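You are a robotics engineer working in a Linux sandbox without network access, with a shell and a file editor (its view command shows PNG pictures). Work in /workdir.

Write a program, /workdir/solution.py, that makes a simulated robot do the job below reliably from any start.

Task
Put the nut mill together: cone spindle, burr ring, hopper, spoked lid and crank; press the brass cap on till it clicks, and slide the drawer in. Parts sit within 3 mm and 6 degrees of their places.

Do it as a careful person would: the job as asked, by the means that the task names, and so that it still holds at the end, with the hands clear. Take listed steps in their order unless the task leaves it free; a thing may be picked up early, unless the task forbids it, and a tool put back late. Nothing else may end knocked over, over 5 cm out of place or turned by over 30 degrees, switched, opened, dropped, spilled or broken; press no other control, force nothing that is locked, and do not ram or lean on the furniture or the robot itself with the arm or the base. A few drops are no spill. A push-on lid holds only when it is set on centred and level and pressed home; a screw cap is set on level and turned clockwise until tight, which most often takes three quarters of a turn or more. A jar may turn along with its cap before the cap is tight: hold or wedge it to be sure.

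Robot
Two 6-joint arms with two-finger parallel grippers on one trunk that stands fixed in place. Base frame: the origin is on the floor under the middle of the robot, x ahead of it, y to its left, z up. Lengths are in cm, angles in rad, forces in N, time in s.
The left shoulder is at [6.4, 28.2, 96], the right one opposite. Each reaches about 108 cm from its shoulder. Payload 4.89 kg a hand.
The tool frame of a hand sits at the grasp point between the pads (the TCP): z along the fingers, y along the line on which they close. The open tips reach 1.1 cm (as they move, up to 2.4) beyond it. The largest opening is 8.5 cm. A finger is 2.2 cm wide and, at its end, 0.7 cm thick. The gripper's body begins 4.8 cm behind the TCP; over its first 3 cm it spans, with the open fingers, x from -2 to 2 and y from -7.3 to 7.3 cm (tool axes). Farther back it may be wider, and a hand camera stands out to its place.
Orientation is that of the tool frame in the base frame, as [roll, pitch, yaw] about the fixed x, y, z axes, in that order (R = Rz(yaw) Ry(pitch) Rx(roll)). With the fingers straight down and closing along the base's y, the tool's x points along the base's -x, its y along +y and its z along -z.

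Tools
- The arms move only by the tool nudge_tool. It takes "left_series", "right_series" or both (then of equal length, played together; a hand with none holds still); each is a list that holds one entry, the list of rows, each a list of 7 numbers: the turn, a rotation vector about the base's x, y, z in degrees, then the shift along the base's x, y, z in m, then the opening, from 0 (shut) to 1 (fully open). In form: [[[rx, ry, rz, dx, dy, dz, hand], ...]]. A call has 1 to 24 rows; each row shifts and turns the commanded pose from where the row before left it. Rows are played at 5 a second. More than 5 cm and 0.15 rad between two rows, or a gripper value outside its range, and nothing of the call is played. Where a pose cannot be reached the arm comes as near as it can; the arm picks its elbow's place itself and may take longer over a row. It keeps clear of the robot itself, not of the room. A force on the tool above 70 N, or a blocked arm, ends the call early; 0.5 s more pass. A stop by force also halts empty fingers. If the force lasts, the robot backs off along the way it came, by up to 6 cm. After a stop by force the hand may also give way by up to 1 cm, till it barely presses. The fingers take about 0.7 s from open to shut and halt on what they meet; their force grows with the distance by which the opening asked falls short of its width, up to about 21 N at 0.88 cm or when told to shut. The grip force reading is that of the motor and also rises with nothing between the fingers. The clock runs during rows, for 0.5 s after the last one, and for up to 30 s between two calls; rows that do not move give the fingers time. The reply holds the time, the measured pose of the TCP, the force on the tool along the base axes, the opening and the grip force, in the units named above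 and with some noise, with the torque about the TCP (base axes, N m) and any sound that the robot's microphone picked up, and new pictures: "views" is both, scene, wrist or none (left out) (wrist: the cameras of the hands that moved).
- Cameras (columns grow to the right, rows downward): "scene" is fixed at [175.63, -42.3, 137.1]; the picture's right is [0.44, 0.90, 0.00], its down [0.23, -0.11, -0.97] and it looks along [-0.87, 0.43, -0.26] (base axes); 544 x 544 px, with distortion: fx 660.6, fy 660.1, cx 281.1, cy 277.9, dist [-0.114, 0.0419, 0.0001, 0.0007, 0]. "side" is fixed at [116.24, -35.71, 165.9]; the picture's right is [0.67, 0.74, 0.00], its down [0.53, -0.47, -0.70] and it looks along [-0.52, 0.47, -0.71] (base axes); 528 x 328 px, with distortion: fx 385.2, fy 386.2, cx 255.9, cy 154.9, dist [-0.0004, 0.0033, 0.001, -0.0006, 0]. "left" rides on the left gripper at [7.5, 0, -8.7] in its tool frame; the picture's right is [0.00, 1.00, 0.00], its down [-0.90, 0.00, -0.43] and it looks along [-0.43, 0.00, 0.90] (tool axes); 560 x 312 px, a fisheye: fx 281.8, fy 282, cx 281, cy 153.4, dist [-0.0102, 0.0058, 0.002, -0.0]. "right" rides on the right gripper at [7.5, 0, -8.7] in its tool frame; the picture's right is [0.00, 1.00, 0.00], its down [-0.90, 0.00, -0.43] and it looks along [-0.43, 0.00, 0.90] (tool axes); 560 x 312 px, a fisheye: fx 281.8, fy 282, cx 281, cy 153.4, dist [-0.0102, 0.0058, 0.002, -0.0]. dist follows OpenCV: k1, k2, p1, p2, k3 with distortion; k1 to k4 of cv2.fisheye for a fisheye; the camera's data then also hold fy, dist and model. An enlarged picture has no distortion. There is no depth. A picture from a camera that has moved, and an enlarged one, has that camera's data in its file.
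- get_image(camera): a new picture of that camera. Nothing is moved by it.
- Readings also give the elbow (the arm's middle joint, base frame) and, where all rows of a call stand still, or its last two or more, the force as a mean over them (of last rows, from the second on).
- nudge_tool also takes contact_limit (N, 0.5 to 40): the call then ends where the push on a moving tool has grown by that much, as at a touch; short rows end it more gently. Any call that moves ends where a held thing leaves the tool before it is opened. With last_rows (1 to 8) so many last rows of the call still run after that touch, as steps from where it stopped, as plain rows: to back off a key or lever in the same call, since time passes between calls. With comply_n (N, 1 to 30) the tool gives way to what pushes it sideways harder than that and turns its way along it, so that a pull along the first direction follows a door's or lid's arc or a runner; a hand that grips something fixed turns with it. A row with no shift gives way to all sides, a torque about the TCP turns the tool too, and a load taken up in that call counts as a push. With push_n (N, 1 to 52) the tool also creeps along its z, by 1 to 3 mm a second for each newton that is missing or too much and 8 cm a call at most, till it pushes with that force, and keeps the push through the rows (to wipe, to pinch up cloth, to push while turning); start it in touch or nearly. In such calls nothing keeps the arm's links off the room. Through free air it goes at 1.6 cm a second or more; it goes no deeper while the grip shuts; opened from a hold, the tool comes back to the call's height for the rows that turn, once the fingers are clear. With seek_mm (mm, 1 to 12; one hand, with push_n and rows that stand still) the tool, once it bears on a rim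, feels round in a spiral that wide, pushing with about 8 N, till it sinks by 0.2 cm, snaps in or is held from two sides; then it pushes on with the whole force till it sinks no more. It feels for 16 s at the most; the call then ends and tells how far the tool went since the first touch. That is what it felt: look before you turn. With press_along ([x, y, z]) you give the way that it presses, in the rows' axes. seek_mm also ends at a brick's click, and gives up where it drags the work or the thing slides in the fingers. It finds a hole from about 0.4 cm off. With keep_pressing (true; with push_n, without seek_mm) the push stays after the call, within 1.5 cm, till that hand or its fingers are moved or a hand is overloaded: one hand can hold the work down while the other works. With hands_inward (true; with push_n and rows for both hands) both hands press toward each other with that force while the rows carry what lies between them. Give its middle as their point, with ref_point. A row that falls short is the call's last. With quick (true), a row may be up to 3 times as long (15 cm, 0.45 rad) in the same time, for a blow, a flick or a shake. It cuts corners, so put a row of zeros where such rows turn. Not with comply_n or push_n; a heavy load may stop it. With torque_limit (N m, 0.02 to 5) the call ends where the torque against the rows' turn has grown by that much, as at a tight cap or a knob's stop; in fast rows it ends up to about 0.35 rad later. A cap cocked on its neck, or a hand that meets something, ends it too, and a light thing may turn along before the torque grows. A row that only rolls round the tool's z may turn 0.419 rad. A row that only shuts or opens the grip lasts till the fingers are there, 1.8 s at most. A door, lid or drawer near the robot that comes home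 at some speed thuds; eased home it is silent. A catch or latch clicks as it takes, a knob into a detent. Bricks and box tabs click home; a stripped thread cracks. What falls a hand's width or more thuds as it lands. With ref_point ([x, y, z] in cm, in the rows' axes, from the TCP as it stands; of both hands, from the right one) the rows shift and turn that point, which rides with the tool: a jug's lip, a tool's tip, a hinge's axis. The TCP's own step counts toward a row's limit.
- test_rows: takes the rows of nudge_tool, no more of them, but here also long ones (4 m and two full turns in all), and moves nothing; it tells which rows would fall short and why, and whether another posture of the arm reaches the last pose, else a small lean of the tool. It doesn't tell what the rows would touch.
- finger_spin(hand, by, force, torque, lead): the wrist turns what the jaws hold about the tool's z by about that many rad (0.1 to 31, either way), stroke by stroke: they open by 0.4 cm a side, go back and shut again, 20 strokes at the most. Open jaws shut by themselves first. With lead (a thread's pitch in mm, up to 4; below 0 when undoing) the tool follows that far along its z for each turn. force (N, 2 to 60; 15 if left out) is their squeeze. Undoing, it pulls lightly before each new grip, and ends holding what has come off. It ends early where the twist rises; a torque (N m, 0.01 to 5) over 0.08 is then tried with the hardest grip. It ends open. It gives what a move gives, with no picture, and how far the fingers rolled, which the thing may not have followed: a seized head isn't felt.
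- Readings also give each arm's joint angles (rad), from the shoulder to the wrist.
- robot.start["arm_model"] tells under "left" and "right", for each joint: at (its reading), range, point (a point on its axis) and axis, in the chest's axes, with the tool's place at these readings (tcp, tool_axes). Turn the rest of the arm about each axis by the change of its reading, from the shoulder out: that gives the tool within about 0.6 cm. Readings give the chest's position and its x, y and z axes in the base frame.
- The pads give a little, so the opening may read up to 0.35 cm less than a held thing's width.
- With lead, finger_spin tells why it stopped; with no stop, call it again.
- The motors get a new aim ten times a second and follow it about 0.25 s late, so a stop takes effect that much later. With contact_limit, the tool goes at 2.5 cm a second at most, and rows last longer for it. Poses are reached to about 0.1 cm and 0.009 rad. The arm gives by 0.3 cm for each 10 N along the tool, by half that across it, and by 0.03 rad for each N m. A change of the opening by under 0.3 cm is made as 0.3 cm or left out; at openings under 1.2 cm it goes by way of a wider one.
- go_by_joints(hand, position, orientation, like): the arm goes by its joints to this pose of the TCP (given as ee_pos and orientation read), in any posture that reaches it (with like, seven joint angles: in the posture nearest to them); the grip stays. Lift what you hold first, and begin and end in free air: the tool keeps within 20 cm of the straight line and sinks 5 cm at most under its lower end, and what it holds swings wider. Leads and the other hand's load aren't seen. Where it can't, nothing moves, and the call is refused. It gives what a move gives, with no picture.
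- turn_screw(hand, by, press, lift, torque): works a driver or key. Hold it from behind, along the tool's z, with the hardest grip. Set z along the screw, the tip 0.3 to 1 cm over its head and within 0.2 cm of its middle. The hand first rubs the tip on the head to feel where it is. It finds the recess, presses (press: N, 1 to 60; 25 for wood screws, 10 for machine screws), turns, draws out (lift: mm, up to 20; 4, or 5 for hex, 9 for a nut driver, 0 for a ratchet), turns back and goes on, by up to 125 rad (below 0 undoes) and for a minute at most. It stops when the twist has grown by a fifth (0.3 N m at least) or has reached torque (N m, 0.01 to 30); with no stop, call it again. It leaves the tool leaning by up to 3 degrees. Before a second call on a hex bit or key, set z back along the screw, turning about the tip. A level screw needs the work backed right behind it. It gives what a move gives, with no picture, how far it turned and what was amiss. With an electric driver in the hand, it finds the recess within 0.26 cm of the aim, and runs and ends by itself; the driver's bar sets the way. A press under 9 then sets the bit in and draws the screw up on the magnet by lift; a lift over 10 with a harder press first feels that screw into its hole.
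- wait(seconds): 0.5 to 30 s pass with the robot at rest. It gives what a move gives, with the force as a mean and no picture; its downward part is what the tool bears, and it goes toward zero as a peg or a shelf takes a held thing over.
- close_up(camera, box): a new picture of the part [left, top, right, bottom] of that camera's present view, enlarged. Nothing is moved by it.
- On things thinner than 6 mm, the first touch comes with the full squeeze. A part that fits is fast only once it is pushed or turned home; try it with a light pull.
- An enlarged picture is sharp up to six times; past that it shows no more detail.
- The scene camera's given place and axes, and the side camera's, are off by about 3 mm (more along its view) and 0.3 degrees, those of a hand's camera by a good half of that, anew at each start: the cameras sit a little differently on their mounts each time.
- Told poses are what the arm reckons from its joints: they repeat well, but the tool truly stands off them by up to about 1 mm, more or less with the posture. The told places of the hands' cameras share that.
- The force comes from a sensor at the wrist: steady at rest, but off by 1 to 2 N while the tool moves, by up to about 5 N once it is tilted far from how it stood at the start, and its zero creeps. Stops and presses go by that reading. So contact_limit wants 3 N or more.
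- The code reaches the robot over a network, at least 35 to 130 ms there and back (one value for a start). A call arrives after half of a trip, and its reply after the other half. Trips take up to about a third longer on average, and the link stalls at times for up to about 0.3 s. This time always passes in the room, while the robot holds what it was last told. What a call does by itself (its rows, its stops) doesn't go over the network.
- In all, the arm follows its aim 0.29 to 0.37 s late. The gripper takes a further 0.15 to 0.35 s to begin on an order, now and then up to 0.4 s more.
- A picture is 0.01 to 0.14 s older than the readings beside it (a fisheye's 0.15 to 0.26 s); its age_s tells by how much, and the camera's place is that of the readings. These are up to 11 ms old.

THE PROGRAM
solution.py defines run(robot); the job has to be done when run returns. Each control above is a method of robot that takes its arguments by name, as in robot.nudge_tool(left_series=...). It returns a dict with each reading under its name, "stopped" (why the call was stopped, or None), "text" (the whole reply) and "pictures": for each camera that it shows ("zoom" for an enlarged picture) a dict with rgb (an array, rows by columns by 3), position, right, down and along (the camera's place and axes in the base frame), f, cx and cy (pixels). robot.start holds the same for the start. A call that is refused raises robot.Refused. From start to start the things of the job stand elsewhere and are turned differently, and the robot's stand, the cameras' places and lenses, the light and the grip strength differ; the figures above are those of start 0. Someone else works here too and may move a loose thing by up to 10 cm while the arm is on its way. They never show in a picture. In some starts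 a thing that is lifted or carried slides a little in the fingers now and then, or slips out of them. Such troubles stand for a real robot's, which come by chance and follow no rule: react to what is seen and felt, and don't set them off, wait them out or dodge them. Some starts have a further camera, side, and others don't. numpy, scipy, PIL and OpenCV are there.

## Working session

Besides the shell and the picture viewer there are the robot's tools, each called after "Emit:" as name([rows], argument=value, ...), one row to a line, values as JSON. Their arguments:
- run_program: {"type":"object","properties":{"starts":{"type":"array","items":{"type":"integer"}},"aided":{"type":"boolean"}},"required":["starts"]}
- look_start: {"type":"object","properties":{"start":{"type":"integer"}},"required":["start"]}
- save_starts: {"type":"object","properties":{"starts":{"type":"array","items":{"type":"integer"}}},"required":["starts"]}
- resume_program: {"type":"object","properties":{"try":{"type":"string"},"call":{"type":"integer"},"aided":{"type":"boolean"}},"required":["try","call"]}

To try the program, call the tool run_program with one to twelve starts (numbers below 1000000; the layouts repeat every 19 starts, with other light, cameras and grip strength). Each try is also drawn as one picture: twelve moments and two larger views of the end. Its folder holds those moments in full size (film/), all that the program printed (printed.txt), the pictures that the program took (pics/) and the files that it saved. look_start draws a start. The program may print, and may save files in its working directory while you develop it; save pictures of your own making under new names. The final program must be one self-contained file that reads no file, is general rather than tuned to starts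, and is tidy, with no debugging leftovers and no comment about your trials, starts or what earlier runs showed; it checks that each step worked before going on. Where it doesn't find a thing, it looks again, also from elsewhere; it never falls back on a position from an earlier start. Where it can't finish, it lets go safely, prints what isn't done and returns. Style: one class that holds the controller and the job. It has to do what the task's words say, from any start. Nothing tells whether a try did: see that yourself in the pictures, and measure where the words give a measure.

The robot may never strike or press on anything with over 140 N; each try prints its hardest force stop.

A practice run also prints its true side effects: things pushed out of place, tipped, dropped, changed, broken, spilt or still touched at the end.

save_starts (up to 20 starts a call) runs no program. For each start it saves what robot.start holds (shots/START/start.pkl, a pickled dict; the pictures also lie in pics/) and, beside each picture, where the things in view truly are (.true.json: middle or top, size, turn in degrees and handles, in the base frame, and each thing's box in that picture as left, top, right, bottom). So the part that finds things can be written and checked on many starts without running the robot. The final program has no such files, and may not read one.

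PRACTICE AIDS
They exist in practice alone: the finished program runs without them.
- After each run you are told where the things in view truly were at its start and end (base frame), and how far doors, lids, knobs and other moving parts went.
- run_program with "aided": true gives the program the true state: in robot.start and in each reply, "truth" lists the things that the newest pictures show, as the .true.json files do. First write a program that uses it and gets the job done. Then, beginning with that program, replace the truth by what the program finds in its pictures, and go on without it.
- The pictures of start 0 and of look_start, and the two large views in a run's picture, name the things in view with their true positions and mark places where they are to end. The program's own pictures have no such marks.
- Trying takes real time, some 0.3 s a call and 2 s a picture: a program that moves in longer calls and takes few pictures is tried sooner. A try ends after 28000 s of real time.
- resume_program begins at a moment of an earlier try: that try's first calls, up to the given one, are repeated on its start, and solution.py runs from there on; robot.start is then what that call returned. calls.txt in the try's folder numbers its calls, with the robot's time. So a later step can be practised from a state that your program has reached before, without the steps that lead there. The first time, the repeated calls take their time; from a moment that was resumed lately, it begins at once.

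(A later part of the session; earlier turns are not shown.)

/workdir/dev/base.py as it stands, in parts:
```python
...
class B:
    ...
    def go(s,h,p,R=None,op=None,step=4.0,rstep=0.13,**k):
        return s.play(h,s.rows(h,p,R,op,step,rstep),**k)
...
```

View /tmp/a.jpg

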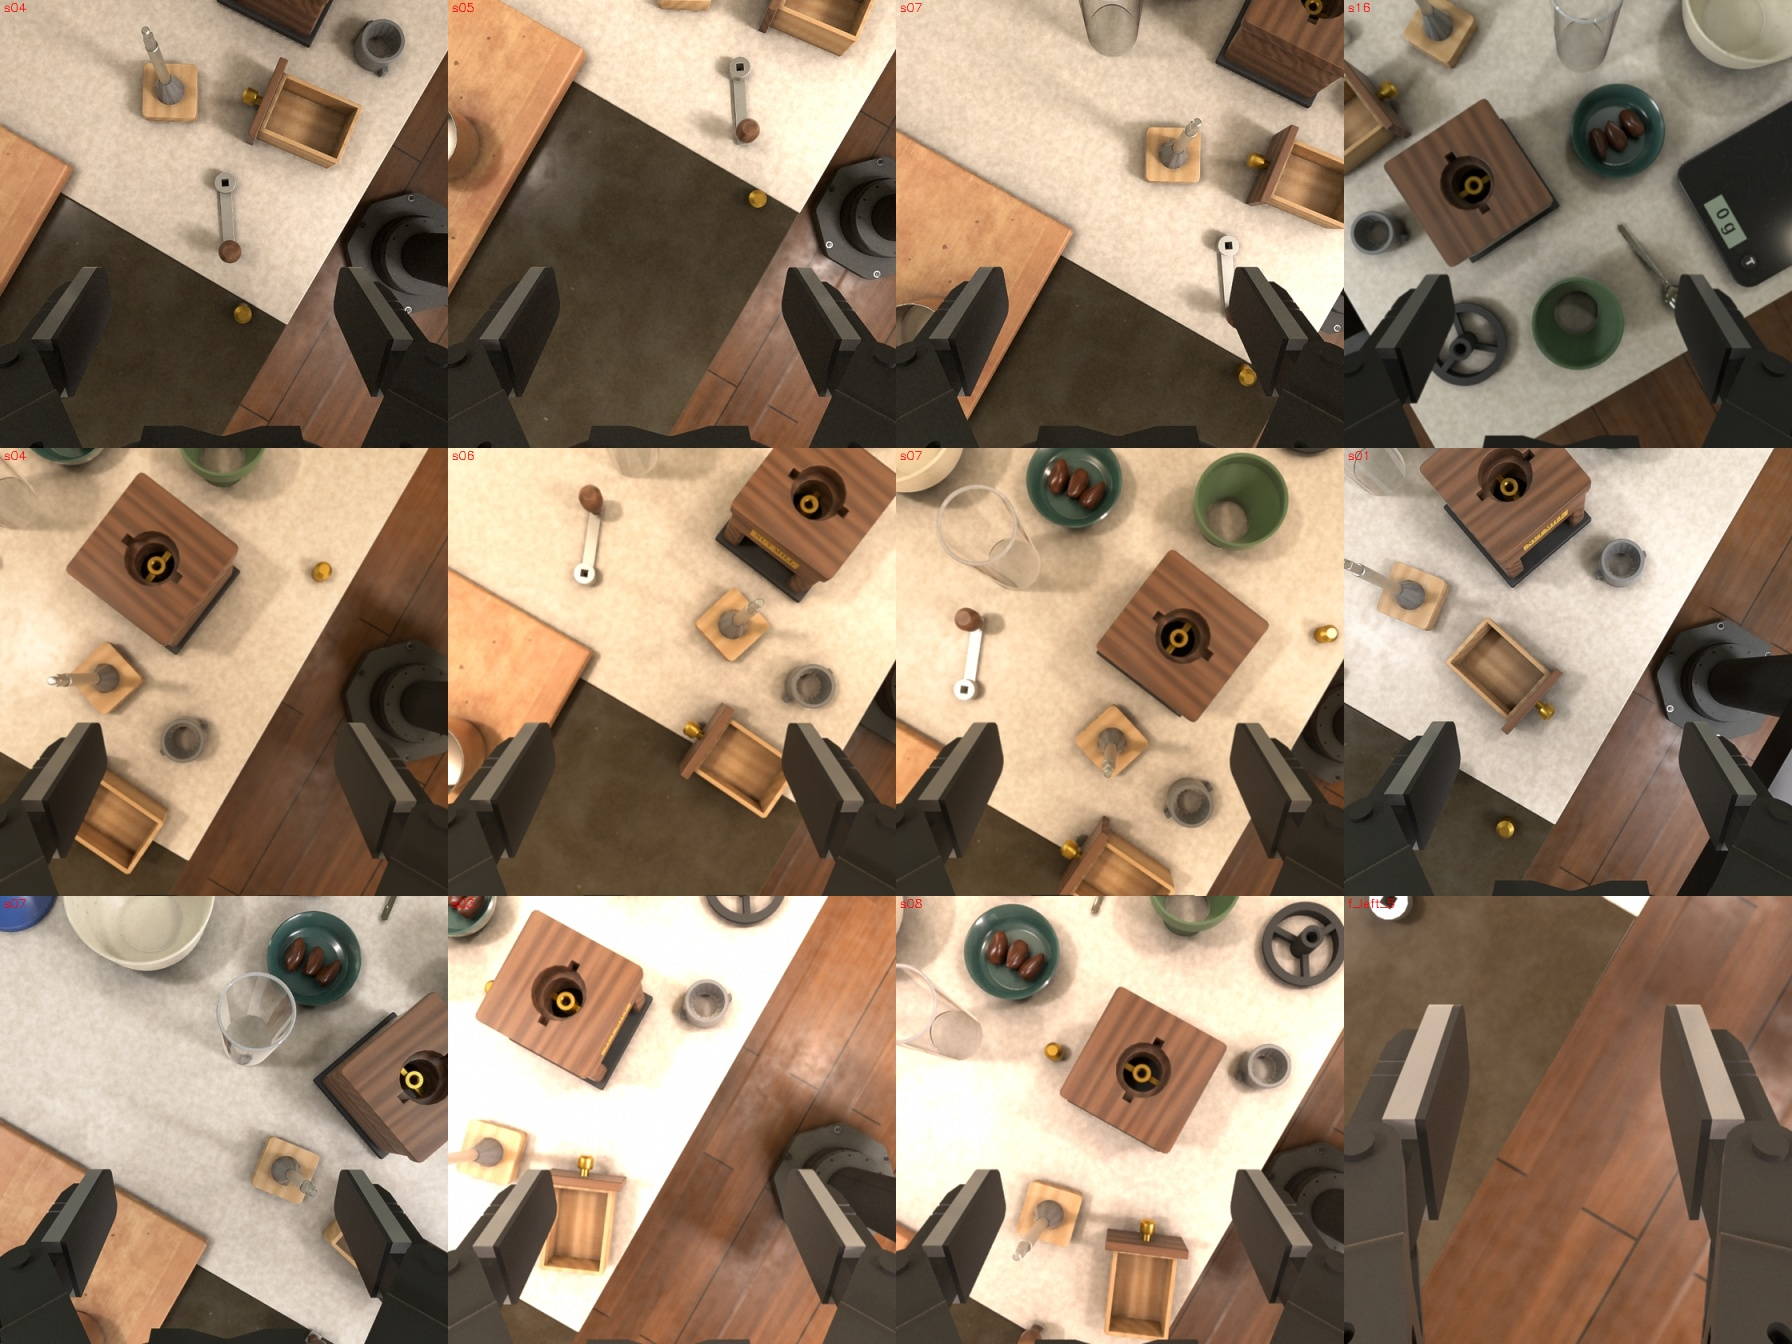

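```bash
cd /workdir; mkdir -p src; cat > src/a_geometry.py <<'E'
"""Puts the nut mill together. Lengths are in cm, angles in degrees, forces in N.

The hand cameras find every part by matching a model of its edges. A part is measured again in
the fingers, next to its seat and by the same camera, so that the camera's own errors cancel.
"""
from collections import namedtuple

import cv2
import numpy as np
from scipy import ndimage
from scipy.spatial.transform import Rotation

COUNTER = 90.0
UP = np.array([0.0, 0.0, 1.0])
SIDE = {"left": 1, "right": -1}


# ---------------------------------------------------------------- poses (4 x 4 matrices)

def shift(x=0.0, y=0.0, z=0.0):
    pose = np.eye(4)
    pose[:3, 3] = x, y, z
    return pose


def turn(x=0.0, y=0.0, z=0.0):
    """The pose for a rotation vector."""
    pose = np.eye(4)
    pose[:3, :3] = Rotation.from_rotvec([x, y, z], degrees=True).as_matrix()
    return pose


def turn_between(start, end):
    return Rotation.from_matrix(end[:3, :3] @ start[:3, :3].T).as_rotvec(degrees=True)


def inverse(pose):
    return np.linalg.inv(pose)


def apply(pose, points):
    return np.asarray(points, float) @ pose[:3, :3].T + pose[:3, 3]


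def wrap(angle, period=360.0):
    return (angle + period / 2) % period - period / 2


def bearing(vector):
    return np.degrees(np.arctan2(vector[1], vector[0]))


def lean(pose):
    return np.degrees(np.arccos(np.clip(pose[2, 2], -1, 1)))


def unit(vectors):
    return vectors / (np.linalg.norm(vectors, axis=-1, keepdims=True) + 1e-12)


# ---------------------------------------------------------------- models of the parts

Box = namedtuple("Box", "low high")
Lathe = namedtuple("Lathe", "profile frame")
Shape = namedtuple("Shape", "solids cuts edges flanks paint")

# Colours as log(green / red), log(blue / green), seen in light that is white on the counter.
WALNUT, BEECH, BRASS = (-0.30, -0.22), (-0.17, -0.30), (-0.20, -0.85)
GREEN, STEEL = (0.33, -0.30), (0.03, 0.06)


def box(x0, x1, y0, y1, z0, z1):
    return Box(np.array([x0, y0, z0]), np.array([x1, y1, z1]))


def lathe(*profile, frame=np.eye(4)):
    """A body of revolution about the frame's z, from its outline of (radius, height) pairs."""
    return Lathe(np.array(profile, float), frame)


def rod(radius, z0, z1, frame=np.eye(4)):
    return lathe((0, z0), (radius, z0), (radius, z1), (0, z1), frame=frame)


def circle(radius, z, frame=np.eye(4)):
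    """Edge samples are rows of a point and its tangent."""
    angle = np.linspace(0, 2 * np.pi, int(16 + 10 * radius), endpoint=False)
    cos, sin, zero = np.cos(angle), np.sin(angle), np.zeros_like(angle)
    points = apply(frame, np.c_[radius * cos, radius * sin, zero + z])
    return np.c_[points, np.c_[-sin, cos, zero] @ frame[:3, :3].T]


def line(start, end):
    start, end = np.array(start, float), np.array(end, float)
    count = int(4 + 1.2 * np.linalg.norm(end - start))
    steps = (np.arange(count)[:, None] + 1.0) / (count + 1)
    return np.c_[start + steps * (end - start), np.tile(unit(end - start), (count, 1))]


def mirrored(edges):
    return np.vstack([edges, edges * [1, -1, 1, 1, -1, 1]])


def chain(z, *corners):
    """Level edges through the corners, and their mirror image in y."""
    return mirrored(np.vstack([line((*a, z), (*b, z)) for a, b in zip(corners, corners[1:])]))


def square(half, z):
    side = line((half, -half, z), (half, half, z))
    return np.vstack([(side.reshape(-1, 3) @ turn(z=a)[:3, :3].T).reshape(-1, 6)
                      for a in (0, 90, 180, 270)])


def shape(solids, edges, paint, flanks=(), cuts=()):
    """flanks: lathes whose outline shows as an edge. paint: (edge samples, colour) pairs."""
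    spots = [np.c_[where[:, :3], np.tile(colour, (len(where), 1))] for where, colour in paint]
    return Shape(solids, cuts, np.vstack(edges), flanks, np.vstack(spots))


CRANK_KNOB = shift(x=8.0)
DRAWER_KNOB = shift(5.6, 0, 2.4) @ turn(y=90)

# Each origin is under the part's axis or middle. The case's slot and the drawer's knob face +x.
SHAPES = {
    "case": shape(
        [box(-6.4, 6.4, -6.4, 6.4, 0, 0.6), box(-5.6, 5.6, -5.6, 5.6, 0.6, 7.7),
         box(-6, 6, -6, 6, 7.7, 8.5)],
        [square(6, 8.5), circle(2.65, 8.5), circle(0.9, 6.5), circle(0.58, 6.5),
         chain(8.5, (0.47, 2.6), (0.47, 3.4), (-0.47, 3.4), (-0.47, 2.6)),
         mirrored(line((-6, 6.4, 0), (6, 6.4, 0)))],
        [(square(4.5, 8.5), WALNUT), (circle(0.75, 6.5), BRASS),
         (line((5.6, -2.8, 6.1), (5.6, 2.8, 6.1)), BRASS),
         (line((-5.6, -2.8, 6.1), (-5.6, 2.8, 6.1)), WALNUT)],
        cuts=[rod(2.65, 7.35, 9), rod(1.95, 6.5, 9), box(-0.47, 0.47, -3.4, 3.4, 7.35, 9),
              box(-4.75, 7, -3.8, 3.8, 0.6, 4.85), box(4.75, 7, -7, 7, 0.6, 4.85)]),
    "block": shape(
        [box(-3.2, 3.2, -3.2, 3.2, 0, 1.6)], [square(3.2, 1.6)], [(square(2.6, 1.6), BEECH)]),
    "spindle": shape(
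        [rod(0.39, 0, 1.1), lathe((0, 1.1), (1.75, 1.1), (1.75, 1.7), (0.7, 4.3), (0, 4.3)),
         rod(0.6, 4.3, 11), box(-0.4, 0.4, -0.4, 0.4, 11, 12.4), rod(0.33, 12.4, 13.2)],
        [circle(1.75, 1.7), circle(0.6, 11), square(0.4, 12.4), circle(0.25, 13.2)],
        [(circle(1.25, 3), STEEL)],
        flanks=[lathe((1.75, 1.7), (0.7, 4.3)), lathe((0.6, 4.3), (0.6, 11)),
                lathe((0.33, 12.4), (0.33, 13.1))]),
    "ring": shape(
        [lathe((1.8, 0), (2.57, 0), (2.57, 2.4), (2.1, 2.4), (1.5, 0.9)),
         box(-0.37, 0.37, 2, 3.3, 0, 1.05), box(-0.37, 0.37, -3.3, -2, 0, 1.05)],
        [circle(2.57, 2.33), circle(2.1, 2.4), circle(2.57, 0.05),
         chain(1.05, (0.37, 2.55), (0.37, 3.3), (-0.37, 3.3), (-0.37, 2.55))],
        [(circle(2.3, 2.4), STEEL)],
        flanks=[lathe((2.57, 0), (2.57, 2.3))]),
    "hopper": shape(
        [lathe((2.65, 0), (3.03, 0), (3.03, 1.15), (4.95, 4.3), (4.95, 5.5), (4.62, 5.5),
               (4.62, 4.4), (2.65, 1.25))],
        [circle(4.95, 5.5), circle(4.66, 5.5), circle(2.65, 1.25), circle(2.65, 0.15),
         circle(4.95, 4.3), circle(3.03, 0)],
        [(circle(3.7, 3), GREEN), (circle(4.8, 5.5), GREEN)],
        flanks=[lathe((3.03, 1.15), (4.95, 4.3))]),
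    "lid": shape(
        [lathe((3.8, 0), (4.35, 0), (4.52, 0.3), (4.52, 0.75), (5, 0.75), (5, 1.1), (3.8, 1.1)),
         lathe((0.65, 0), (1.3, 0), (1.3, 2.6), (0.65, 2.6))],
        [circle(5, 1.1), circle(3.8, 1.1), circle(3.8, 0), circle(1.3, 2.6), circle(0.65, 2.4)],
        [(circle(4.4, 1.1), STEEL)],
        flanks=[lathe((1.3, 1.1), (1.3, 2.6))]),
    "crank": shape(
        [rod(1.2, 0, 1.4), box(0, 8.8, -0.8, 0.8, 0, 0.4),
         lathe((0, 0.4), (0.7, 0.4), (1.3, 2), (1.3, 3), (0.7, 4), (0, 4), frame=CRANK_KNOB)],
        [circle(1.2, 1.4), square(0.44, 1.4), chain(0.4, (1, 0.8), (7, 0.8)),
         circle(1.3, 2.6, CRANK_KNOB)],
        [(circle(0.6, 4, CRANK_KNOB), WALNUT), (line((1.5, 0, 0.4), (6, 0, 0.4)), STEEL)],
        flanks=[lathe((1.2, 0), (1.2, 1.4))],
        cuts=[box(-0.44, 0.44, -0.44, 0.44, -1, 2)]),
    "cap": shape(
        [lathe((0.35, 0), (1.05, 0), (1.05, 1.42), (0.64, 1.8), (0, 1.8), (0, 1), (0.35, 1))],
        [circle(1.05, 1.42), circle(0.64, 1.8), circle(1.05, 0)],
        [(circle(0.85, 1.6), BRASS)],
        flanks=[lathe((1.05, 0), (1.05, 1.42))]),
    "drawer": shape(
        [box(-4.65, 4.7, -3.65, 3.65, 0, 4), box(4.7, 5.6, -4.6, 4.6, 0, 4.4),
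         rod(0.45, 0, 0.6, DRAWER_KNOB), rod(1, 0.6, 2.4, DRAWER_KNOB)],
        [chain(4, (-4.65, 0), (-4.65, 3.65), (4.7, 3.65)),
         chain(4, (-4.15, 0), (-4.15, 3.15), (4.2, 3.15), (4.2, 0)),
         chain(4.4, (4.7, 0), (4.7, 4.6), (5.6, 4.6), (5.6, 0)),
         chain(0, (-4.65, 0), (-4.65, 3.65), (4.7, 3.65)), chain(0, (5.6, 0), (5.6, 4.6))],
        [(chain(4, (-4.4, 0), (-4.4, 3.4), (4.4, 3.4)), BEECH),
         (line((5.15, -4, 4.4), (5.15, 4, 4.4)), WALNUT),
         (line((6.5, 0, 3.4), (7.6, 0, 3.4)), BRASS)],
        flanks=[lathe((1, 0.8), (1, 2), frame=DRAWER_KNOB)],
        cuts=[box(-4.15, 4.2, -3.15, 3.15, 0.4, 5)]),
}


def solid_distance(solid, points):
    """Signed distance from a box or a lathe, below zero inside."""
    if isinstance(solid, Box):
        over = np.maximum(solid.low - points, points - solid.high)
        return np.linalg.norm(np.maximum(over, 0), axis=1) + np.minimum(over.max(axis=1), 0)
    local = apply(inverse(solid.frame), points)
    r, z = np.hypot(local[:, 0], local[:, 1]), local[:, 2]
    nearest, inside = np.full(len(r), np.inf), np.zeros(len(r), bool)
    for (r0, z0), (r1, z1) in zip(solid.profile, np.roll(solid.profile, -1, axis=0)):
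        if r0 or r1:
            dr, dz = r1 - r0, z1 - z0
            t = np.clip(((r - r0) * dr + (z - z0) * dz) / (dr * dr + dz * dz), 0, 1)
            nearest = np.minimum(nearest, np.hypot(r - r0 - t * dr, z - z0 - t * dz))
            if dz:
                inside ^= ((z0 > z) != (z1 > z)) & (r < r0 + (z - z0) * dr / dz)
    return np.where(inside, -nearest, nearest)


def bounds(model):
    corners = []
    for solid in model.solids:
        if isinstance(solid, Box):
            corners += [solid.low, solid.high]
        else:
            r, (z0, z1) = solid.profile[:, 0].max(), np.sort(solid.profile[:, 1])[[0, -1]]
            corners += list(apply(solid.frame, [(-r, -r, z0), (r, r, z1)]))
    return Box(np.min(corners, axis=0), np.max(corners, axis=0))


def distance(model, pose, points, within=0.0):
    """Signed distance from a part; farther off than `within`, that from the box around it."""
    local = apply(inverse(pose), np.reshape(points, (-1, 3)))
    result = solid_distance(bounds(model), local)
    near = result <= within
    if near.any():
        exact = np.min([solid_distance(solid, local[near]) for solid in model.solids], axis=0)
        for cut in model.cuts:
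            exact = np.maximum(exact, -solid_distance(cut, local[near]))
        result[near] = exact
    return result.reshape(np.shape(points)[:-1])


def outline(flank, eye):
    """The two lines along which a cone or cylinder turns away from the eye."""
    x, y, z = apply(inverse(flank.frame), eye)
    (r0, z0), (r1, z1) = flank.profile
    cos = (r0 + (r1 - r0) * (z - z0) / (z1 - z0)) / (np.hypot(x, y) + 1e-9)
    lines = []
    if abs(cos) < 0.6:
        for angle in np.arctan2(y, x) + np.arccos(cos) * np.array([1, -1]):
            ends = [(r * np.cos(angle), r * np.sin(angle), h) for r, h in flank.profile]
            lines.append(line(*apply(flank.frame, ends)))
    return lines


def unhidden(points, eye, bodies, balls=()):
    """Which points the eye sees past the (model, pose) bodies and the (x, y, z, radius) balls."""
    rays = unit(eye - points)
    steps = np.r_[0.12, 0.2, np.arange(0.3, 20, 0.2)]
    probes = points[:, None] + rays[:, None] * steps[:, None]
    beyond = steps > np.linalg.norm(eye - points, axis=1)[:, None]
    seen = np.ones(len(points), bool)
    for model, pose in bodies:
        seen[seen] = ((distance(model, pose, probes[seen]) > -0.02) | beyond[seen]).all(axis=1)
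    if len(balls):
        to_ball = balls[None, :, :3] - points[:, None]
        along = np.maximum((to_ball * rays[:, None]).sum(axis=2), 0)
        miss = np.linalg.norm(to_ball - along[..., None] * rays[:, None], axis=2)
        seen &= (miss > balls[:, 3]).all(axis=1)
    return seen


def seen_edges(model, pose, eye, bodies=(), balls=()):
    """The edge samples, in the part's frame, that can be seen from the eye."""
    local_eye = apply(inverse(pose), eye)
    edges = np.vstack([model.edges] + [e for f in model.flanks for e in outline(f, local_eye)])
    return edges[unhidden(apply(pose, edges[:, :3]), eye, [(model, pose), *bodies], balls)]


E
cat > tools/data.py <<'E'
import pickle,json,glob,numpy as np
NAMES={'nut mill case':'case','cone spindle':'spindle','burr ring':'ring','hopper':'hopper','spoked lid':'lid','crank':'crank','mill drawer':'drawer','brass cap':'cap'}
def Rz(a):
    a=np.radians(a);T=np.eye(4);T[:2,:2]=[[np.cos(a),-np.sin(a)],[np.sin(a),np.cos(a)]];return T
def topose(n,t):
    yaw=t['yaw']-(90 if n in('case','drawer','ring') else 0)
    T=Rz(yaw);T[:3,3]=t['centre'];T[2,3]=t['foot_top_z'][0]
    if n=='crank':T[:3,3]-=4.05*T[:3,0]
    if n=='drawer':T[:3,3]-=1.85*T[:3,0]
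    return T
def truth(i):
    T={}
    for f in glob.glob(f'/workdir/shots/{i%19}/pics/*.true.json'):
        for t in json.load(open(f))['things']:
            if t['name'] in NAMES: T[NAMES[t['name']]]=topose(NAMES[t['name']],t)
    T['block']=T['spindle'].copy();T['block'][2,3]=90
    return T
def load(f): return pickle.load(open(f,'rb'))
E
cat > /tmp/m.py <<'E'
import sys; sys.path.insert(0,'tools')
from data import *
exec(open('src/a_geometry.py').read())
def proj(pic,P):
    P=P-pic['position'];z=P@pic['along'];return np.c_[pic['cx']+pic['f']*(P@pic['right'])/z,pic['cy']+pic['f']*(P@pic['down'])/z]
T=truth(13);ims=[]
for f,n in [('003_start13/case_obl','case'),('006_start13/slot','case'),('003_start13/drawer','drawer'),('003_start13/spindle','spindle'),('003_start13/crank','crank'),('003_start13/ring','ring')]:
    pic,_=load(f'runs/{f}.pkl');im=pic['rgb'][...,::-1].copy()
    for m in ([n,'block'] if n=='spindle' else [n]):
        e=seen_edges(SHAPES[m],T[m],pic['position'])
        for u,v in proj(pic,apply(T[m],e[:,:3])): cv2.circle(im,(int(round(u)),int(round(v))),1,(0,255,0),-1)
    ims.append(im)
cv2.imwrite('/tmp/a.png',np.vstack([np.hstack(ims[:3]),np.hstack(ims[3:])]))
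E
python3 /tmp/m.py
```

```text
(no output)
```

View /tmp/a.png

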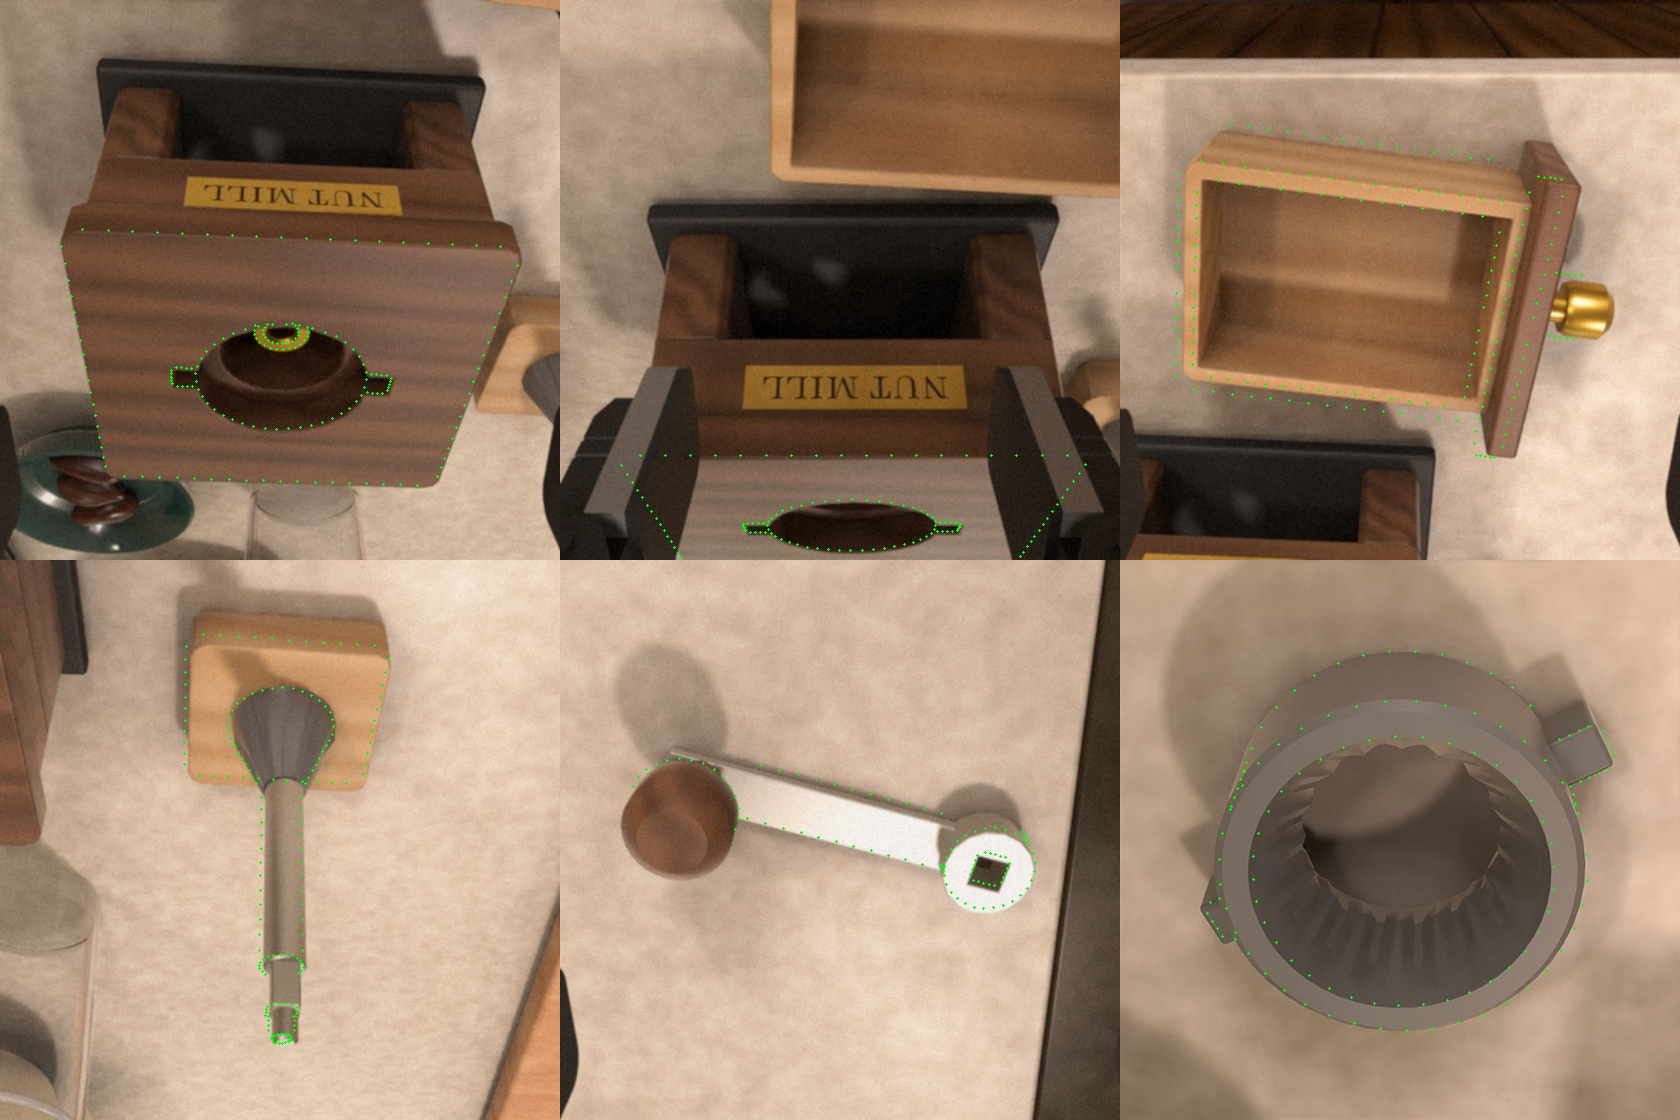

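```bash
cd /workdir; cat > src/b_vision.py <<'E'
# ---------------------------------------------------------------- measuring a part in pictures

# camera: its pose (x right, y down, z ahead). light: log of the colours. edges: per pixel, the
# edge's strength (0 to 1) times the cosine and sine of twice its normal's angle.
View = namedtuple("View", "camera focal centre light edges faint balls")
Fit = namedtuple("Fit", "pose support")


def make_view(picture, camera, balls):
    light = cv2.GaussianBlur(np.log(picture["rgb"].astype(np.float32) + 20), (0, 0), 1.1)
    gx, gy = (cv2.Sobel(light, cv2.CV_32F, *order, scale=1 / 8) for order in ((1, 0), (0, 1)))
    doubled = np.dstack([(gx * gx - gy * gy).mean(axis=2), (2 * gx * gy).mean(axis=2)])
    power = np.linalg.norm(doubled, axis=2, keepdims=True)
    faint = max(2.5 * np.sqrt(np.median(power)), 0.006)
    return View(camera, picture["f"], np.array([picture["cx"], picture["cy"]]), light,
                (doubled / (power + faint ** 2)).astype(np.float32), faint, balls)


def project(view, points):
    local = apply(inverse(view.camera), points)
    return view.centre + view.focal * local[..., :2] / np.maximum(local[..., 2:], 0.1)


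def in_frame(view, pixels):
    return ((pixels > 4) & (pixels < np.array(view.light.shape[1::-1]) - 5)).all(axis=-1)


def sample(image, pixels, border=cv2.BORDER_CONSTANT):
    return cv2.remap(image, pixels.astype(np.float32), None, cv2.INTER_LINEAR, borderMode=border)


def chroma(light):
    return np.diff(light, axis=-1)


def colour_likeness(found, wanted):
    return np.exp(-((found - wanted) ** 2).sum(axis=-1) / (2 * 0.16 ** 2))


def moved(frame, change):
    """The motion for a shift and a turn along the frame's axes."""
    return frame @ shift(*change[:3]) @ turn(*change[3:]) @ inverse(frame)


def sight(view, edges, pose, frame):
    """Pixels and normals of edge samples, and how far each way of moving shifts them across."""
    points, tangents = apply(pose, edges[:, :3]), edges[:, 3:] @ pose[:3, :3].T
    pixels = project(view, points)
    normals = unit(project(view, points + 0.01 * tangents) - pixels) @ [[0, 1], [-1, 0]]
    slopes = [((project(view, apply(moved(frame, 0.01 * way), points)) - pixels) * normals).sum(1)
              for way in np.eye(6)]
    return pixels, normals, np.transpose(slopes) / 0.01


def samples_in_view(model, pose, view, bodies):
    edges = seen_edges(model, pose, view.camera[:3, 3], bodies, view.balls)
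    points = apply(pose, edges[:, :3])
    end_on = np.abs((unit(points - view.camera[:3, 3]) * (edges[:, 3:] @ pose[:3, :3].T)).sum(1))
    return edges[in_frame(view, project(view, points)) & (end_on < 0.97)]


def best_on_grid(pose, frame, reach, view, edges):
    """Tries a grid of changes up to `reach`. Returns the best one and the reach left after it."""
    _, normals, slopes = sight(view, edges, pose, frame)
    rate = np.percentile(np.abs(slopes), 95, axis=0) + 1e-6
    step = 2.0
    while np.prod(2 * np.round(rate * reach / step) + 1) > 9000:
        step *= 1.1
    counts = np.round(rate * reach / step).astype(int)
    axes = [np.arange(-n, n + 1) * step / r for n, r in zip(counts, rate)]
    changes = np.stack(np.meshgrid(*axes), axis=-1).reshape(-1, 6)
    turns = Rotation.from_rotvec(changes[:, 3:], degrees=True).as_matrix().transpose(0, 2, 1)
    local = inverse(frame) @ pose
    points = apply(local, edges[:, :3]) @ turns + changes[:, None, :3]
    pixels = project(view, apply(frame, points))
    ahead = project(view, apply(frame, points + 0.01 * edges[:, 3:] @ local[:3, :3].T @ turns))
    tx, ty = np.moveaxis(unit(ahead - pixels), -1, 0)
    field = sample(cv2.GaussianBlur(view.edges, (0, 0), 0.45 * step), pixels)
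    score = (field[..., 0] * (ty * ty - tx * tx) - field[..., 1] * 2 * tx * ty).mean(axis=1)
    score *= 1 - 0.1 * ((changes / (reach + 1e-6)) ** 2).sum(axis=1)
    return changes[score.argmax()], np.minimum(reach, 1.3 * step / rate)


def nearest_edges(view, pixels, normals, window):
    """For each sample, the offset of the likeliest edge along its normal, and its weight."""
    across = np.arange(-int(2.5 * window) - 2, int(2.5 * window) + 3)
    tangents = normals @ [[0, 1], [-1, 0]]
    middle = pixels[:, None] + normals[:, None] * across[:, None]
    profile = np.mean([sample(view.light, middle + tangents[:, None] * t, cv2.BORDER_REPLICATE)
                       for t in (-2, 0, 2)], axis=0)
    slope = np.sqrt((np.gradient(profile, axis=1) ** 2).mean(axis=2))
    before, here, after = slope[:, :-2], slope[:, 1:-1], slope[:, 2:]
    offsets = across[1:-1] + 0.5 * (after - before) / np.maximum(2 * here - before - after, 1e-6)
    weights = (here >= before) & (here > after)
    weights = weights * here ** 2 / (here ** 2 + view.faint ** 2)
    weights *= np.exp(-0.5 * (offsets / window) ** 2)
    pick = np.arange(len(pixels)), (weights * here ** 0.3).argmax(axis=1)
    return np.clip(offsets[pick], across[0], across[-1]), weights[pick]


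def fit(model, pose, views, spread, frame=None, bodies=()):
    """Fits a part's pose to the edges in the views.

    spread: how far off the given pose may well be along and about the axes of `frame`, which is
    the part's own if left out. bodies: what else may hide it. The support is the share of the
    model's edges that is found in the pictures.
    """
    frame = pose if frame is None else frame
    spread = np.array(spread, float) + 1e-4
    change, reach = np.zeros(6), 2.5 * spread
    for _ in range(2):
        now = moved(frame, change) @ pose
        edges = samples_in_view(model, now, views[0], bodies)
        if len(edges) < 12:
            return Fit(pose, 0.0)
        step, reach = best_on_grid(now, shift(*(frame[:3, :3] @ change[:3])) @ frame, reach,
                                   views[0], edges[::1 + len(edges) // 150])
        change += step
    for slack in (3, 3, 2, 2, 1.4, 1.4, 1, 1, 1):
        now, about = moved(frame, change) @ pose, shift(*(frame[:3, :3] @ change[:3])) @ frame
        if slack > 1:
            seen = [(view, samples_in_view(model, now, view, bodies)) for view in views]
            seen = [(view, edges) for view, edges in seen if len(edges)]
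        if not seen:
            return Fit(pose, 0.0)
        normal, wish, found = np.diag(spread ** -2), -change / spread ** 2, []
        for view, edges in seen:
            pixels, normals, slopes = sight(view, edges, now, about)
            per_cm = np.median(np.linalg.norm(slopes[:, :3], axis=1))
            window = max(1.3, 0.025 * per_cm)
            offsets, weights = nearest_edges(view, pixels, normals, slack * window)
            found.append(weights)
            weighted = slopes.T * weights * min(1, 60 / len(edges)) / window ** 2
            normal, wish = normal + weighted @ slopes, wish + weighted @ offsets
        change += np.linalg.solve(normal, wish)
    return Fit(moved(frame, change) @ pose, float((np.concatenate(found) > 0.3).mean()))


def paint_likeness(model, pose, views, bodies=()):
    """How well the part's colours agree with the views, from 0 to 1; None if none is seen."""
    points, found = apply(pose, model.paint[:, :3]), []
    for view in views:
        pixels = project(view, points)
        seen = in_frame(view, pixels)
        seen &= unhidden(points, view.camera[:3, 3], [(model, pose), *bodies], view.balls)
        colours = chroma(sample(view.light, pixels[None])[0])
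        found += list(colour_likeness(colours, model.paint[:, 3:])[seen])
    return float(np.mean(found)) if found else None


# ---------------------------------------------------------------- finding things on the counter

CELL = 0.2
LEVELS = np.arange(0, 14.1, 0.5)
# Per level over the counter and per cell: the mean edge and colour of the views that see it.
Volume = namedtuple("Volume", "corner edges colours counts")


def build_volume(views, corner, size):
    """Fuses views from straight above: edges add up only at their true height."""
    shape_ = tuple(np.round(np.array(size) / CELL).astype(int))
    sums = np.zeros((len(LEVELS), shape_[1], shape_[0], 5), np.float32)
    for view in views:
        free = np.ones(view.light.shape[:2], np.float32)
        depth = apply(inverse(view.camera), view.balls[:, :3])[:, 2]
        for pixel, ball, away in zip(project(view, view.balls[:, :3]), view.balls, depth):
            if away > ball[3]:
                radius = 1.15 * view.focal * ball[3] / away + 4
                cv2.circle(free, tuple(int(p) for p in pixel), int(radius), 0, -1)
        angle = 2 * np.radians(bearing(view.camera[:3, 0]))
        to_base = np.float32([[np.cos(angle), np.sin(angle)], [np.sin(angle), -np.cos(angle)]])
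        layers = np.dstack([cv2.GaussianBlur(view.edges, (0, 0), 1.0) @ to_base,
                            chroma(view.light)]) * free[..., None]
        lens = np.array([[view.focal, 0, view.centre[0]], [0, view.focal, view.centre[1]],
                         [0, 0, 1]]) @ inverse(view.camera)[:3]
        for level, total in zip(LEVELS, sums):
            grid = np.array([[CELL, 0, corner[0]], [0, CELL, corner[1]],
                             [0, 0, COUNTER + level], [0, 0, 1]])
            for image, part in ((layers, total[..., :4]), (free, total[..., 4])):
                part += cv2.warpPerspective(image, lens @ grid, shape_,
                                            flags=cv2.INTER_LINEAR | cv2.WARP_INVERSE_MAP)
    counts = sums[..., 4]
    return Volume(np.array(corner, float), sums[..., :2] / (counts[..., None] + 0.3),
                  sums[..., 2:4] / (counts[..., None] + 1e-3), counts)


def search(volume, model, rest, yaws, count=4):
    """The likeliest poses of a part that lies as `rest` but for its place and yaw, with scores."""
    overhead = np.array([0.0, 0.0, 500.0])
    edges = seen_edges(model, rest, overhead)
    edges = edges[np.abs(edges[:, 3:] @ rest[2, :3]) < 0.7]
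    paint = model.paint[unhidden(apply(rest, model.paint[:, :3]), overhead, [(model, rest)])]
    edges, paint = edges[::1 + len(edges) // 130], paint[::1 + len(paint) // 24]
    rows, columns = volume.counts.shape[1:]
    pad, planes = 75, {}

    def plane(height, key, make, x, y):
        level = np.abs(LEVELS - height).argmin()
        if (level, key) not in planes:
            planes[level, key] = np.pad(make(level), pad).astype(np.float32)
        i, j = pad + int(round(y / CELL)), pad + int(round(x / CELL))
        return planes[level, key][i:i + rows, j:j + columns]

    best, best_yaw = np.full((rows, columns), -1.0), np.zeros((rows, columns))
    for yaw in yaws:
        pose = turn(z=yaw) @ rest
        form, colour = np.zeros((2, rows, columns), np.float32)
        for (x, y, z), tangent in zip(apply(pose, edges[:, :3]), edges[:, 3:] @ pose[:3, :3].T):
            way = int(round(bearing(tangent) / 15)) % 12
            doubled = -np.float32([np.cos(way * np.pi / 6), np.sin(way * np.pi / 6)])
            form += plane(z, way, lambda level: volume.edges[level] @ doubled, x, y)
        for (x, y, z), wanted in zip(apply(pose, paint[:, :3]), paint[:, 3:]):
            colour += plane(z, tuple(wanted),
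                            lambda level: colour_likeness(volume.colours[level], wanted), x, y)
        score = form / len(edges) * (0.3 + 0.7 * colour / len(paint))
        best_yaw[score > best] = yaw
        best = np.maximum(best, score)
    found = []
    for _ in range(count):
        i, j = np.unravel_index(best.argmax(), best.shape)
        x, y = volume.corner + CELL * np.array([j, i])
        found.append((best[i, j], shift(x, y, COUNTER) @ turn(z=best_yaw[i, j]) @ rest))
        cv2.circle(best, (int(j), int(i)), int(2.5 / CELL), -1, -1)
    return found


E
cat > src/c_arm.py <<'E'
# ---------------------------------------------------------------- the arm and the hand

ARM_BASE = np.array([6.0, 42.0, 96.0])
UPPER_ARM, FOREARM, WRIST_OFFSET, WRIST_LINK, HAND_LENGTH = 42.5, 39.2, 13.4, 10.0, 24.2
FULL_OPENING = 8.5
CAMERA_AT = np.array([7.5, 0.0, -8.7])
CAMERA_TILT = 25.5


def hand_turn(heading, tilt):
    """Fingers down with the camera toward `heading`, then swung that way by `tilt`."""
    return turn(z=heading) @ turn(y=-tilt) @ turn(x=180)


def tip_reach(opening):
    """How far the fingertips stand out beyond the TCP."""
    return np.sqrt(5.7 ** 2 - (opening / 2 - 0.47) ** 2) - 3.23


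def hand_balls(opening):
    """Balls (x, y, z, radius) in the tool frame that fill out the hand."""
    w, tip = opening / 2, tip_reach(opening)
    balls = [(x, w + 0.4, tip - z, 0.45) for x in (-0.7, 0, 0.7) for z in (0.4, 1.1, 1.9, 2.7, 3.5)]
    balls += [(x, w + 0.85, tip - z, 0.65) for x in (-0.35, 0.35) for z in (1.3, 2.4, 3.5)]
    for t in np.linspace(0, 1, 5):
        inner = np.array([w + 0.8, tip - 4.6]) * (1 - t) + np.array([1.3, -7.7]) * t
        outer = np.array([w + 1.8 + 3.6 * t, tip - 4.3 - 4.2 * t])
        if opening > 4:
            outer[0] -= (w - 2) * t
        balls += [(x, *inner, 0.8) for x in (-1.2, 0, 1.2)] + [(x, *outer, 0.85) for x in (-0.6, 0.6)]
    balls += [(0, 1.9, -6.8, 2.0), (0, 4.3, -7.8, 1.5)]
    balls += [(x, -y, z, r) for x, y, z, r in balls]
    balls += [(0, 0, -6.8, 2.0), (8.0, 0, -9.9, 1.9), (5.3, 0, -11.0, 0.9)]
    return np.array(balls + [(0, 0, -z, 4.1) for z in (11.5, 15, 19, 23, 27)])


def posture(hand, tools):
    """For a stack of tool poses: the room left to the arm's limits, the bearing of the arm's
    plane, and balls along its wrist and forearm. The room is below zero out of reach."""
    base = ARM_BASE * [1, SIDE[hand], 1]
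    x_axis, z_axis = tools[:, :3, 0], tools[:, :3, 2]
    wrist = tools[:, :3, 3] - HAND_LENGTH * z_axis - base
    out = np.maximum(np.hypot(wrist[:, 0], wrist[:, 1]), WRIST_OFFSET)
    swing = np.arctan2(wrist[:, 1], wrist[:, 0]) + SIDE[hand] * np.arcsin(WRIST_OFFSET / out)
    ahead = np.c_[np.cos(swing), np.sin(swing), 0 * swing]
    across = np.cross(UP, ahead)
    link = unit(np.cross(z_axis, across))
    end = wrist - WRIST_LINK * link + SIDE[hand] * WRIST_OFFSET * across
    span = np.linalg.norm(end, axis=1)
    cos = (UPPER_ARM ** 2 + span ** 2 - FOREARM ** 2) / (2 * UPPER_ARM * span)
    rise = np.arctan2(end[:, 2], (end * ahead).sum(axis=1)) + np.arccos(np.clip(cos, -1, 1))
    elbow = UPPER_ARM * (np.cos(rise)[:, None] * ahead + np.sin(rise)[:, None] * UP)
    roll = np.degrees(np.arccos(np.clip(-(x_axis * link).sum(axis=1), -1, 1)))
    room = np.min([UPPER_ARM + FOREARM - 0.8 - span, span - 24, (171 - roll) / 3,
                   (0.85 - np.abs((z_axis * across).sum(axis=1))) * 40], axis=0)
    joint = wrist - WRIST_LINK * link
    centres = [wrist - link * t for t in (5, 10, 12)] + [(joint + end) / 2, end]
    centres += [end + (elbow - end) * t for t in (0.15, 0.3, 0.5)]
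    centres = np.stack(centres, axis=1) + base
    return room, np.degrees(swing), np.concatenate([centres, 0 * centres[..., :1] + 4.6], axis=2)


def carried(tools, balls):
    """The balls' places for a stack of tool poses."""
    centres = balls[:, :3] @ tools[:, :3, :3].transpose(0, 2, 1) + tools[:, None, :3, 3]
    return np.concatenate([centres, 0 * centres[..., :1] + balls[:, 3:]], axis=2)


def between(hand, start, end, fractions):
    """Tool poses along a straight move that turns the way round that the wrist can go."""
    ends = np.array([start, end])
    swing = posture(hand, ends)[1] + 180
    heading = swing + wrap(np.array([bearing(pose[:3, 1]) + 90 for pose in ends]) - swing)
    first, last = (turn(z=-h) @ pose for h, pose in zip(heading, ends))
    rest = turn_between(first, last)
    tools = np.array([turn(z=heading[0] + t * (heading[1] - heading[0])) @ turn(*rest * t) @ first
                      for t in fractions])
    tools[:, :3, 3] = start[:3, 3] + np.outer(fractions, end[:3, 3] - start[:3, 3])
    return tools


E
cat > tools/lib.py <<'E'
import sys,time; sys.path.insert(0,'/workdir/tools')
from data import *
for f in ('a_geometry','b_vision','c_arm'): exec(open(f'/workdir/src/{f}.py').read())
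np.set_printoptions(precision=2,suppress=True,linewidth=170)
def toolof(L,h):
    T=np.eye(4);T[:3,:3]=Rotation.from_euler('xyz',L[h+'_orientation']).as_matrix();T[:3,3]=L[h+'_ee_pos'];return T
def viewof(f):
    pic,L=load(f);C=np.eye(4);C[:3,:3]=Rotation.from_matrix(np.c_[pic['right'],pic['down'],pic['along']]).as_matrix();C[:3,3]=pic['position']
    h=min(SIDE,key=lambda h:np.linalg.norm(np.array(L[h+'_ee_pos'])-pic['position']))
    return make_view(pic,C,carried(toolof(L,h)[None],hand_balls(L[h+'_opening']))[0])
def rgb(v): return np.clip(np.exp(v.light)-20,0,255).astype(np.uint8)[...,::-1].copy()
def overlay(v,items,im=None,bodies=()):
    im=rgb(v) if im is None else im
    for m,p in items:
        e=samples_in_view(m,p,v,bodies)
        for u,w in project(v,apply(p,e[:,:3])): cv2.circle(im,(int(round(u*16)),int(round(w*16))),14,(0,255,0),-1,cv2.LINE_AA,4)
    return im
def tile(ims,cols,out,s=1):
    ims=[cv2.resize(i,(560,560)) for i in ims]
    while len(ims)%cols: ims.append(np.zeros_like(ims[0]))
    a=np.vstack([np.hstack(ims[i:i+cols]) for i in range(0,len(ims),cols)])
    cv2.imwrite(out,cv2.resize(a,None,fx=s,fy=s,interpolation=cv2.INTER_AREA))
E
cat > /tmp/m.py <<'E'
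exec(open('/workdir/tools/lib.py').read())
YAWS=dict(case=range(0,180,5),block=range(0,90,6),ring=range(0,180,15),hopper=[0],lid=[0],crank=range(0,360,4),cap=[0],drawer=range(0,360,4))
for s in (8,3,10,6):
    t=time.time();V=[viewof(f) for f in sorted(glob.glob(f'runs/007_start{s}/s*.pkl'))];T=truth(s)
    vol=build_volume(V,(38,-45),(74,110));print('vol',time.time()-t)
    for n,y in YAWS.items():
        t=time.time();r=search(vol,SHAPES[n],np.eye(4),y,3);P=T[n]
        pp=apply(P,SHAPES[n].paint[:,:3]);ij=np.round((pp[:,:2]-vol.corner)/CELL).astype(int);c=vol.colours[np.round((pp[:,2]-90)*2).astype(int),ij[:,1],ij[:,0]]
        cs={tuple(k):np.median(c[(SHAPES[n].paint[:,3:]==k).all(1)],0) for k in np.unique(SHAPES[n].paint[:,3:],axis=0)}
        print(s,n,np.array([a for a,b in r]),r[0][1][:2,3]-P[:2,3],round(wrap(bearing(r[0][1][:,0])-bearing(P[:,0]))),'%.1fs'%(time.time()-t),*cs.values())
    m=np.linalg.norm(vol.edges,axis=3)*(vol.counts>2.5)
    hh=m.argmax(0);im=cv2.applyColorMap((hh*9).astype(np.uint8),cv2.COLORMAP_JET)*np.clip((m.max(0)-.25)*3,0,1)[...,None]
    cv2.imwrite(f'/tmp/v{s}.png',im.astype(np.uint8))
cv2.imwrite('/tmp/a.png',np.hstack([cv2.imread(f'/tmp/v{s}.png') for s in (8,3,10,6)]))
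E
python3 /tmp/m.py
```

```text
vol 18.084718227386475
8 case [0.36 0.14 0.09] [-0.1  0. ] 2 1.6s [-0.25 -0.22] [-0.23 -0.55]
8 block [0.44 0.33 0.33] [-0.1  0.2] 91 0.3s [-0.2 -0.3]
8 ring [0.33 0.19 0.17] [ 0.  -0.1] -3 0.5s [-0.02 -0.06]
8 hopper [0.33 0.17 0.09] [-0.2  0.2] 17 0.2s [ 0.12 -0.24]
8 lid [0.48 0.19 0.17] [-0.1  0.2] -170 0.2s [-0.   -0.04]
8 crank [0.36 0.25 0.14] [ 0.24 -0.54] 0 2.7s [-0.27 -0.24] [-0.05 -0.1 ]
8 cap [0.27 0.12 0.08] [ 0.1 -0.4] 179 0.1s [-0.19 -0.59]
8 drawer [0.45 0.16 0.13] [ 0.44 -0.17] 1 2.1s [-0.25 -0.24] [-0.26 -0.76] [-0.18 -0.26]
vol 12.987914085388184
3 case [0.45 0.1  0.09] [ 0.2 -0. ] 2 1.3s [-0.32 -0.29] [-0.28 -0.72]
3 block [0.42 0.32 0.31] [0.2 0. ] 179 0.3s [-0.26 -0.36]
3 ring [0.25 0.16 0.13] [ 0.1 -0.1] 177 0.4s [-0.11 -0.14]
3 hopper [0.3  0.22 0.09] [ 0.  -0.1] 61 0.2s [ 0.08 -0.32]
3 lid [0.4  0.2  0.15] [-0.2  0.1] -2 0.1s [-0.04 -0.1 ]
3 crank [0.46 0.16 0.15] [ 0.22 -0.16] 0 2.7s [-0.31 -0.28] [-0.04 -0.08]
3 cap [0.36 0.12 0.11] [0.  0.1] 71 0.1s [-0.24 -0.71]
3 drawer [0.45 0.18 0.18] [ 0.65 -0.13] 0 2.2s [-0.34 -0.37] [-0.32 -0.84] [-0.27 -0.38]
vol 11.423094987869263
10 case [0.39 0.11 0.1 ] [-0.1  0.1] -1 1.2s [-0.24 -0.18] [-0.22 -0.55]
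10 block [0.49 0.33 0.31] [-0.2  0. ] 88 0.2s [-0.18 -0.26]
10 ring [0.4  0.22 0.18] [-0.1  0.1] -9 0.3s [-0.01 -0.02]
10 hopper [0.37 0.15 0.09] [-0.1  0. ] 84 0.1s [ 0.15 -0.23]
10 lid [0.5  0.22 0.17] [ 0.  -0.1] -82 0.1s [ 0.   -0.02]
10 crank [0.48 0.21 0.21] [0.05 0.07] -1 2.7s [-0.27 -0.21] [-0.03 -0.05]
10 cap [0.21 0.14 0.11] [ 0.  -0.1] -134 0.1s [-0.18 -0.57]
10 drawer [0.41 0.17 0.14] [-0.41  0.08] 0 2.2s [-0.25 -0.23] [-0.21 -0.65] [-0.16 -0.22]
vol 10.51811695098877
6 case [0.42 0.1  0.09] [-0.1 -0.1] 179 1.3s [-0.29 -0.23] [-0.28 -0.6 ]
6 block [0.46 0.34 0.26] [ 0.1 -0.1] 88 0.3s [-0.13 -0.28]
6 ring [0.29 0.16 0.14] [-0.1 -0.2] 176 0.4s [-0.07 -0.08]
6 hopper [0.28 0.16 0.09] [-0.3 -0.2] -84 0.1s [ 0.07 -0.26]
6 lid [0.41 0.25 0.17] [-0.1 -0.1] 147 0.1s [-0.06 -0.07]
6 crank [0.55 0.21 0.2 ] [0.09 0.06] 1 2.5s [-0.32 -0.24] [-0.05 -0.05]
6 cap [0.14 0.13 0.11] [-19.6 -26.5] -21 0.1s [-0.24 -0.52]
6 drawer [0.41 0.16 0.15] [ 0.22 -0.4 ] -1 2.0s [-0.31 -0.29] [-0.2  -0.54] [-0.12 -0.26]
```

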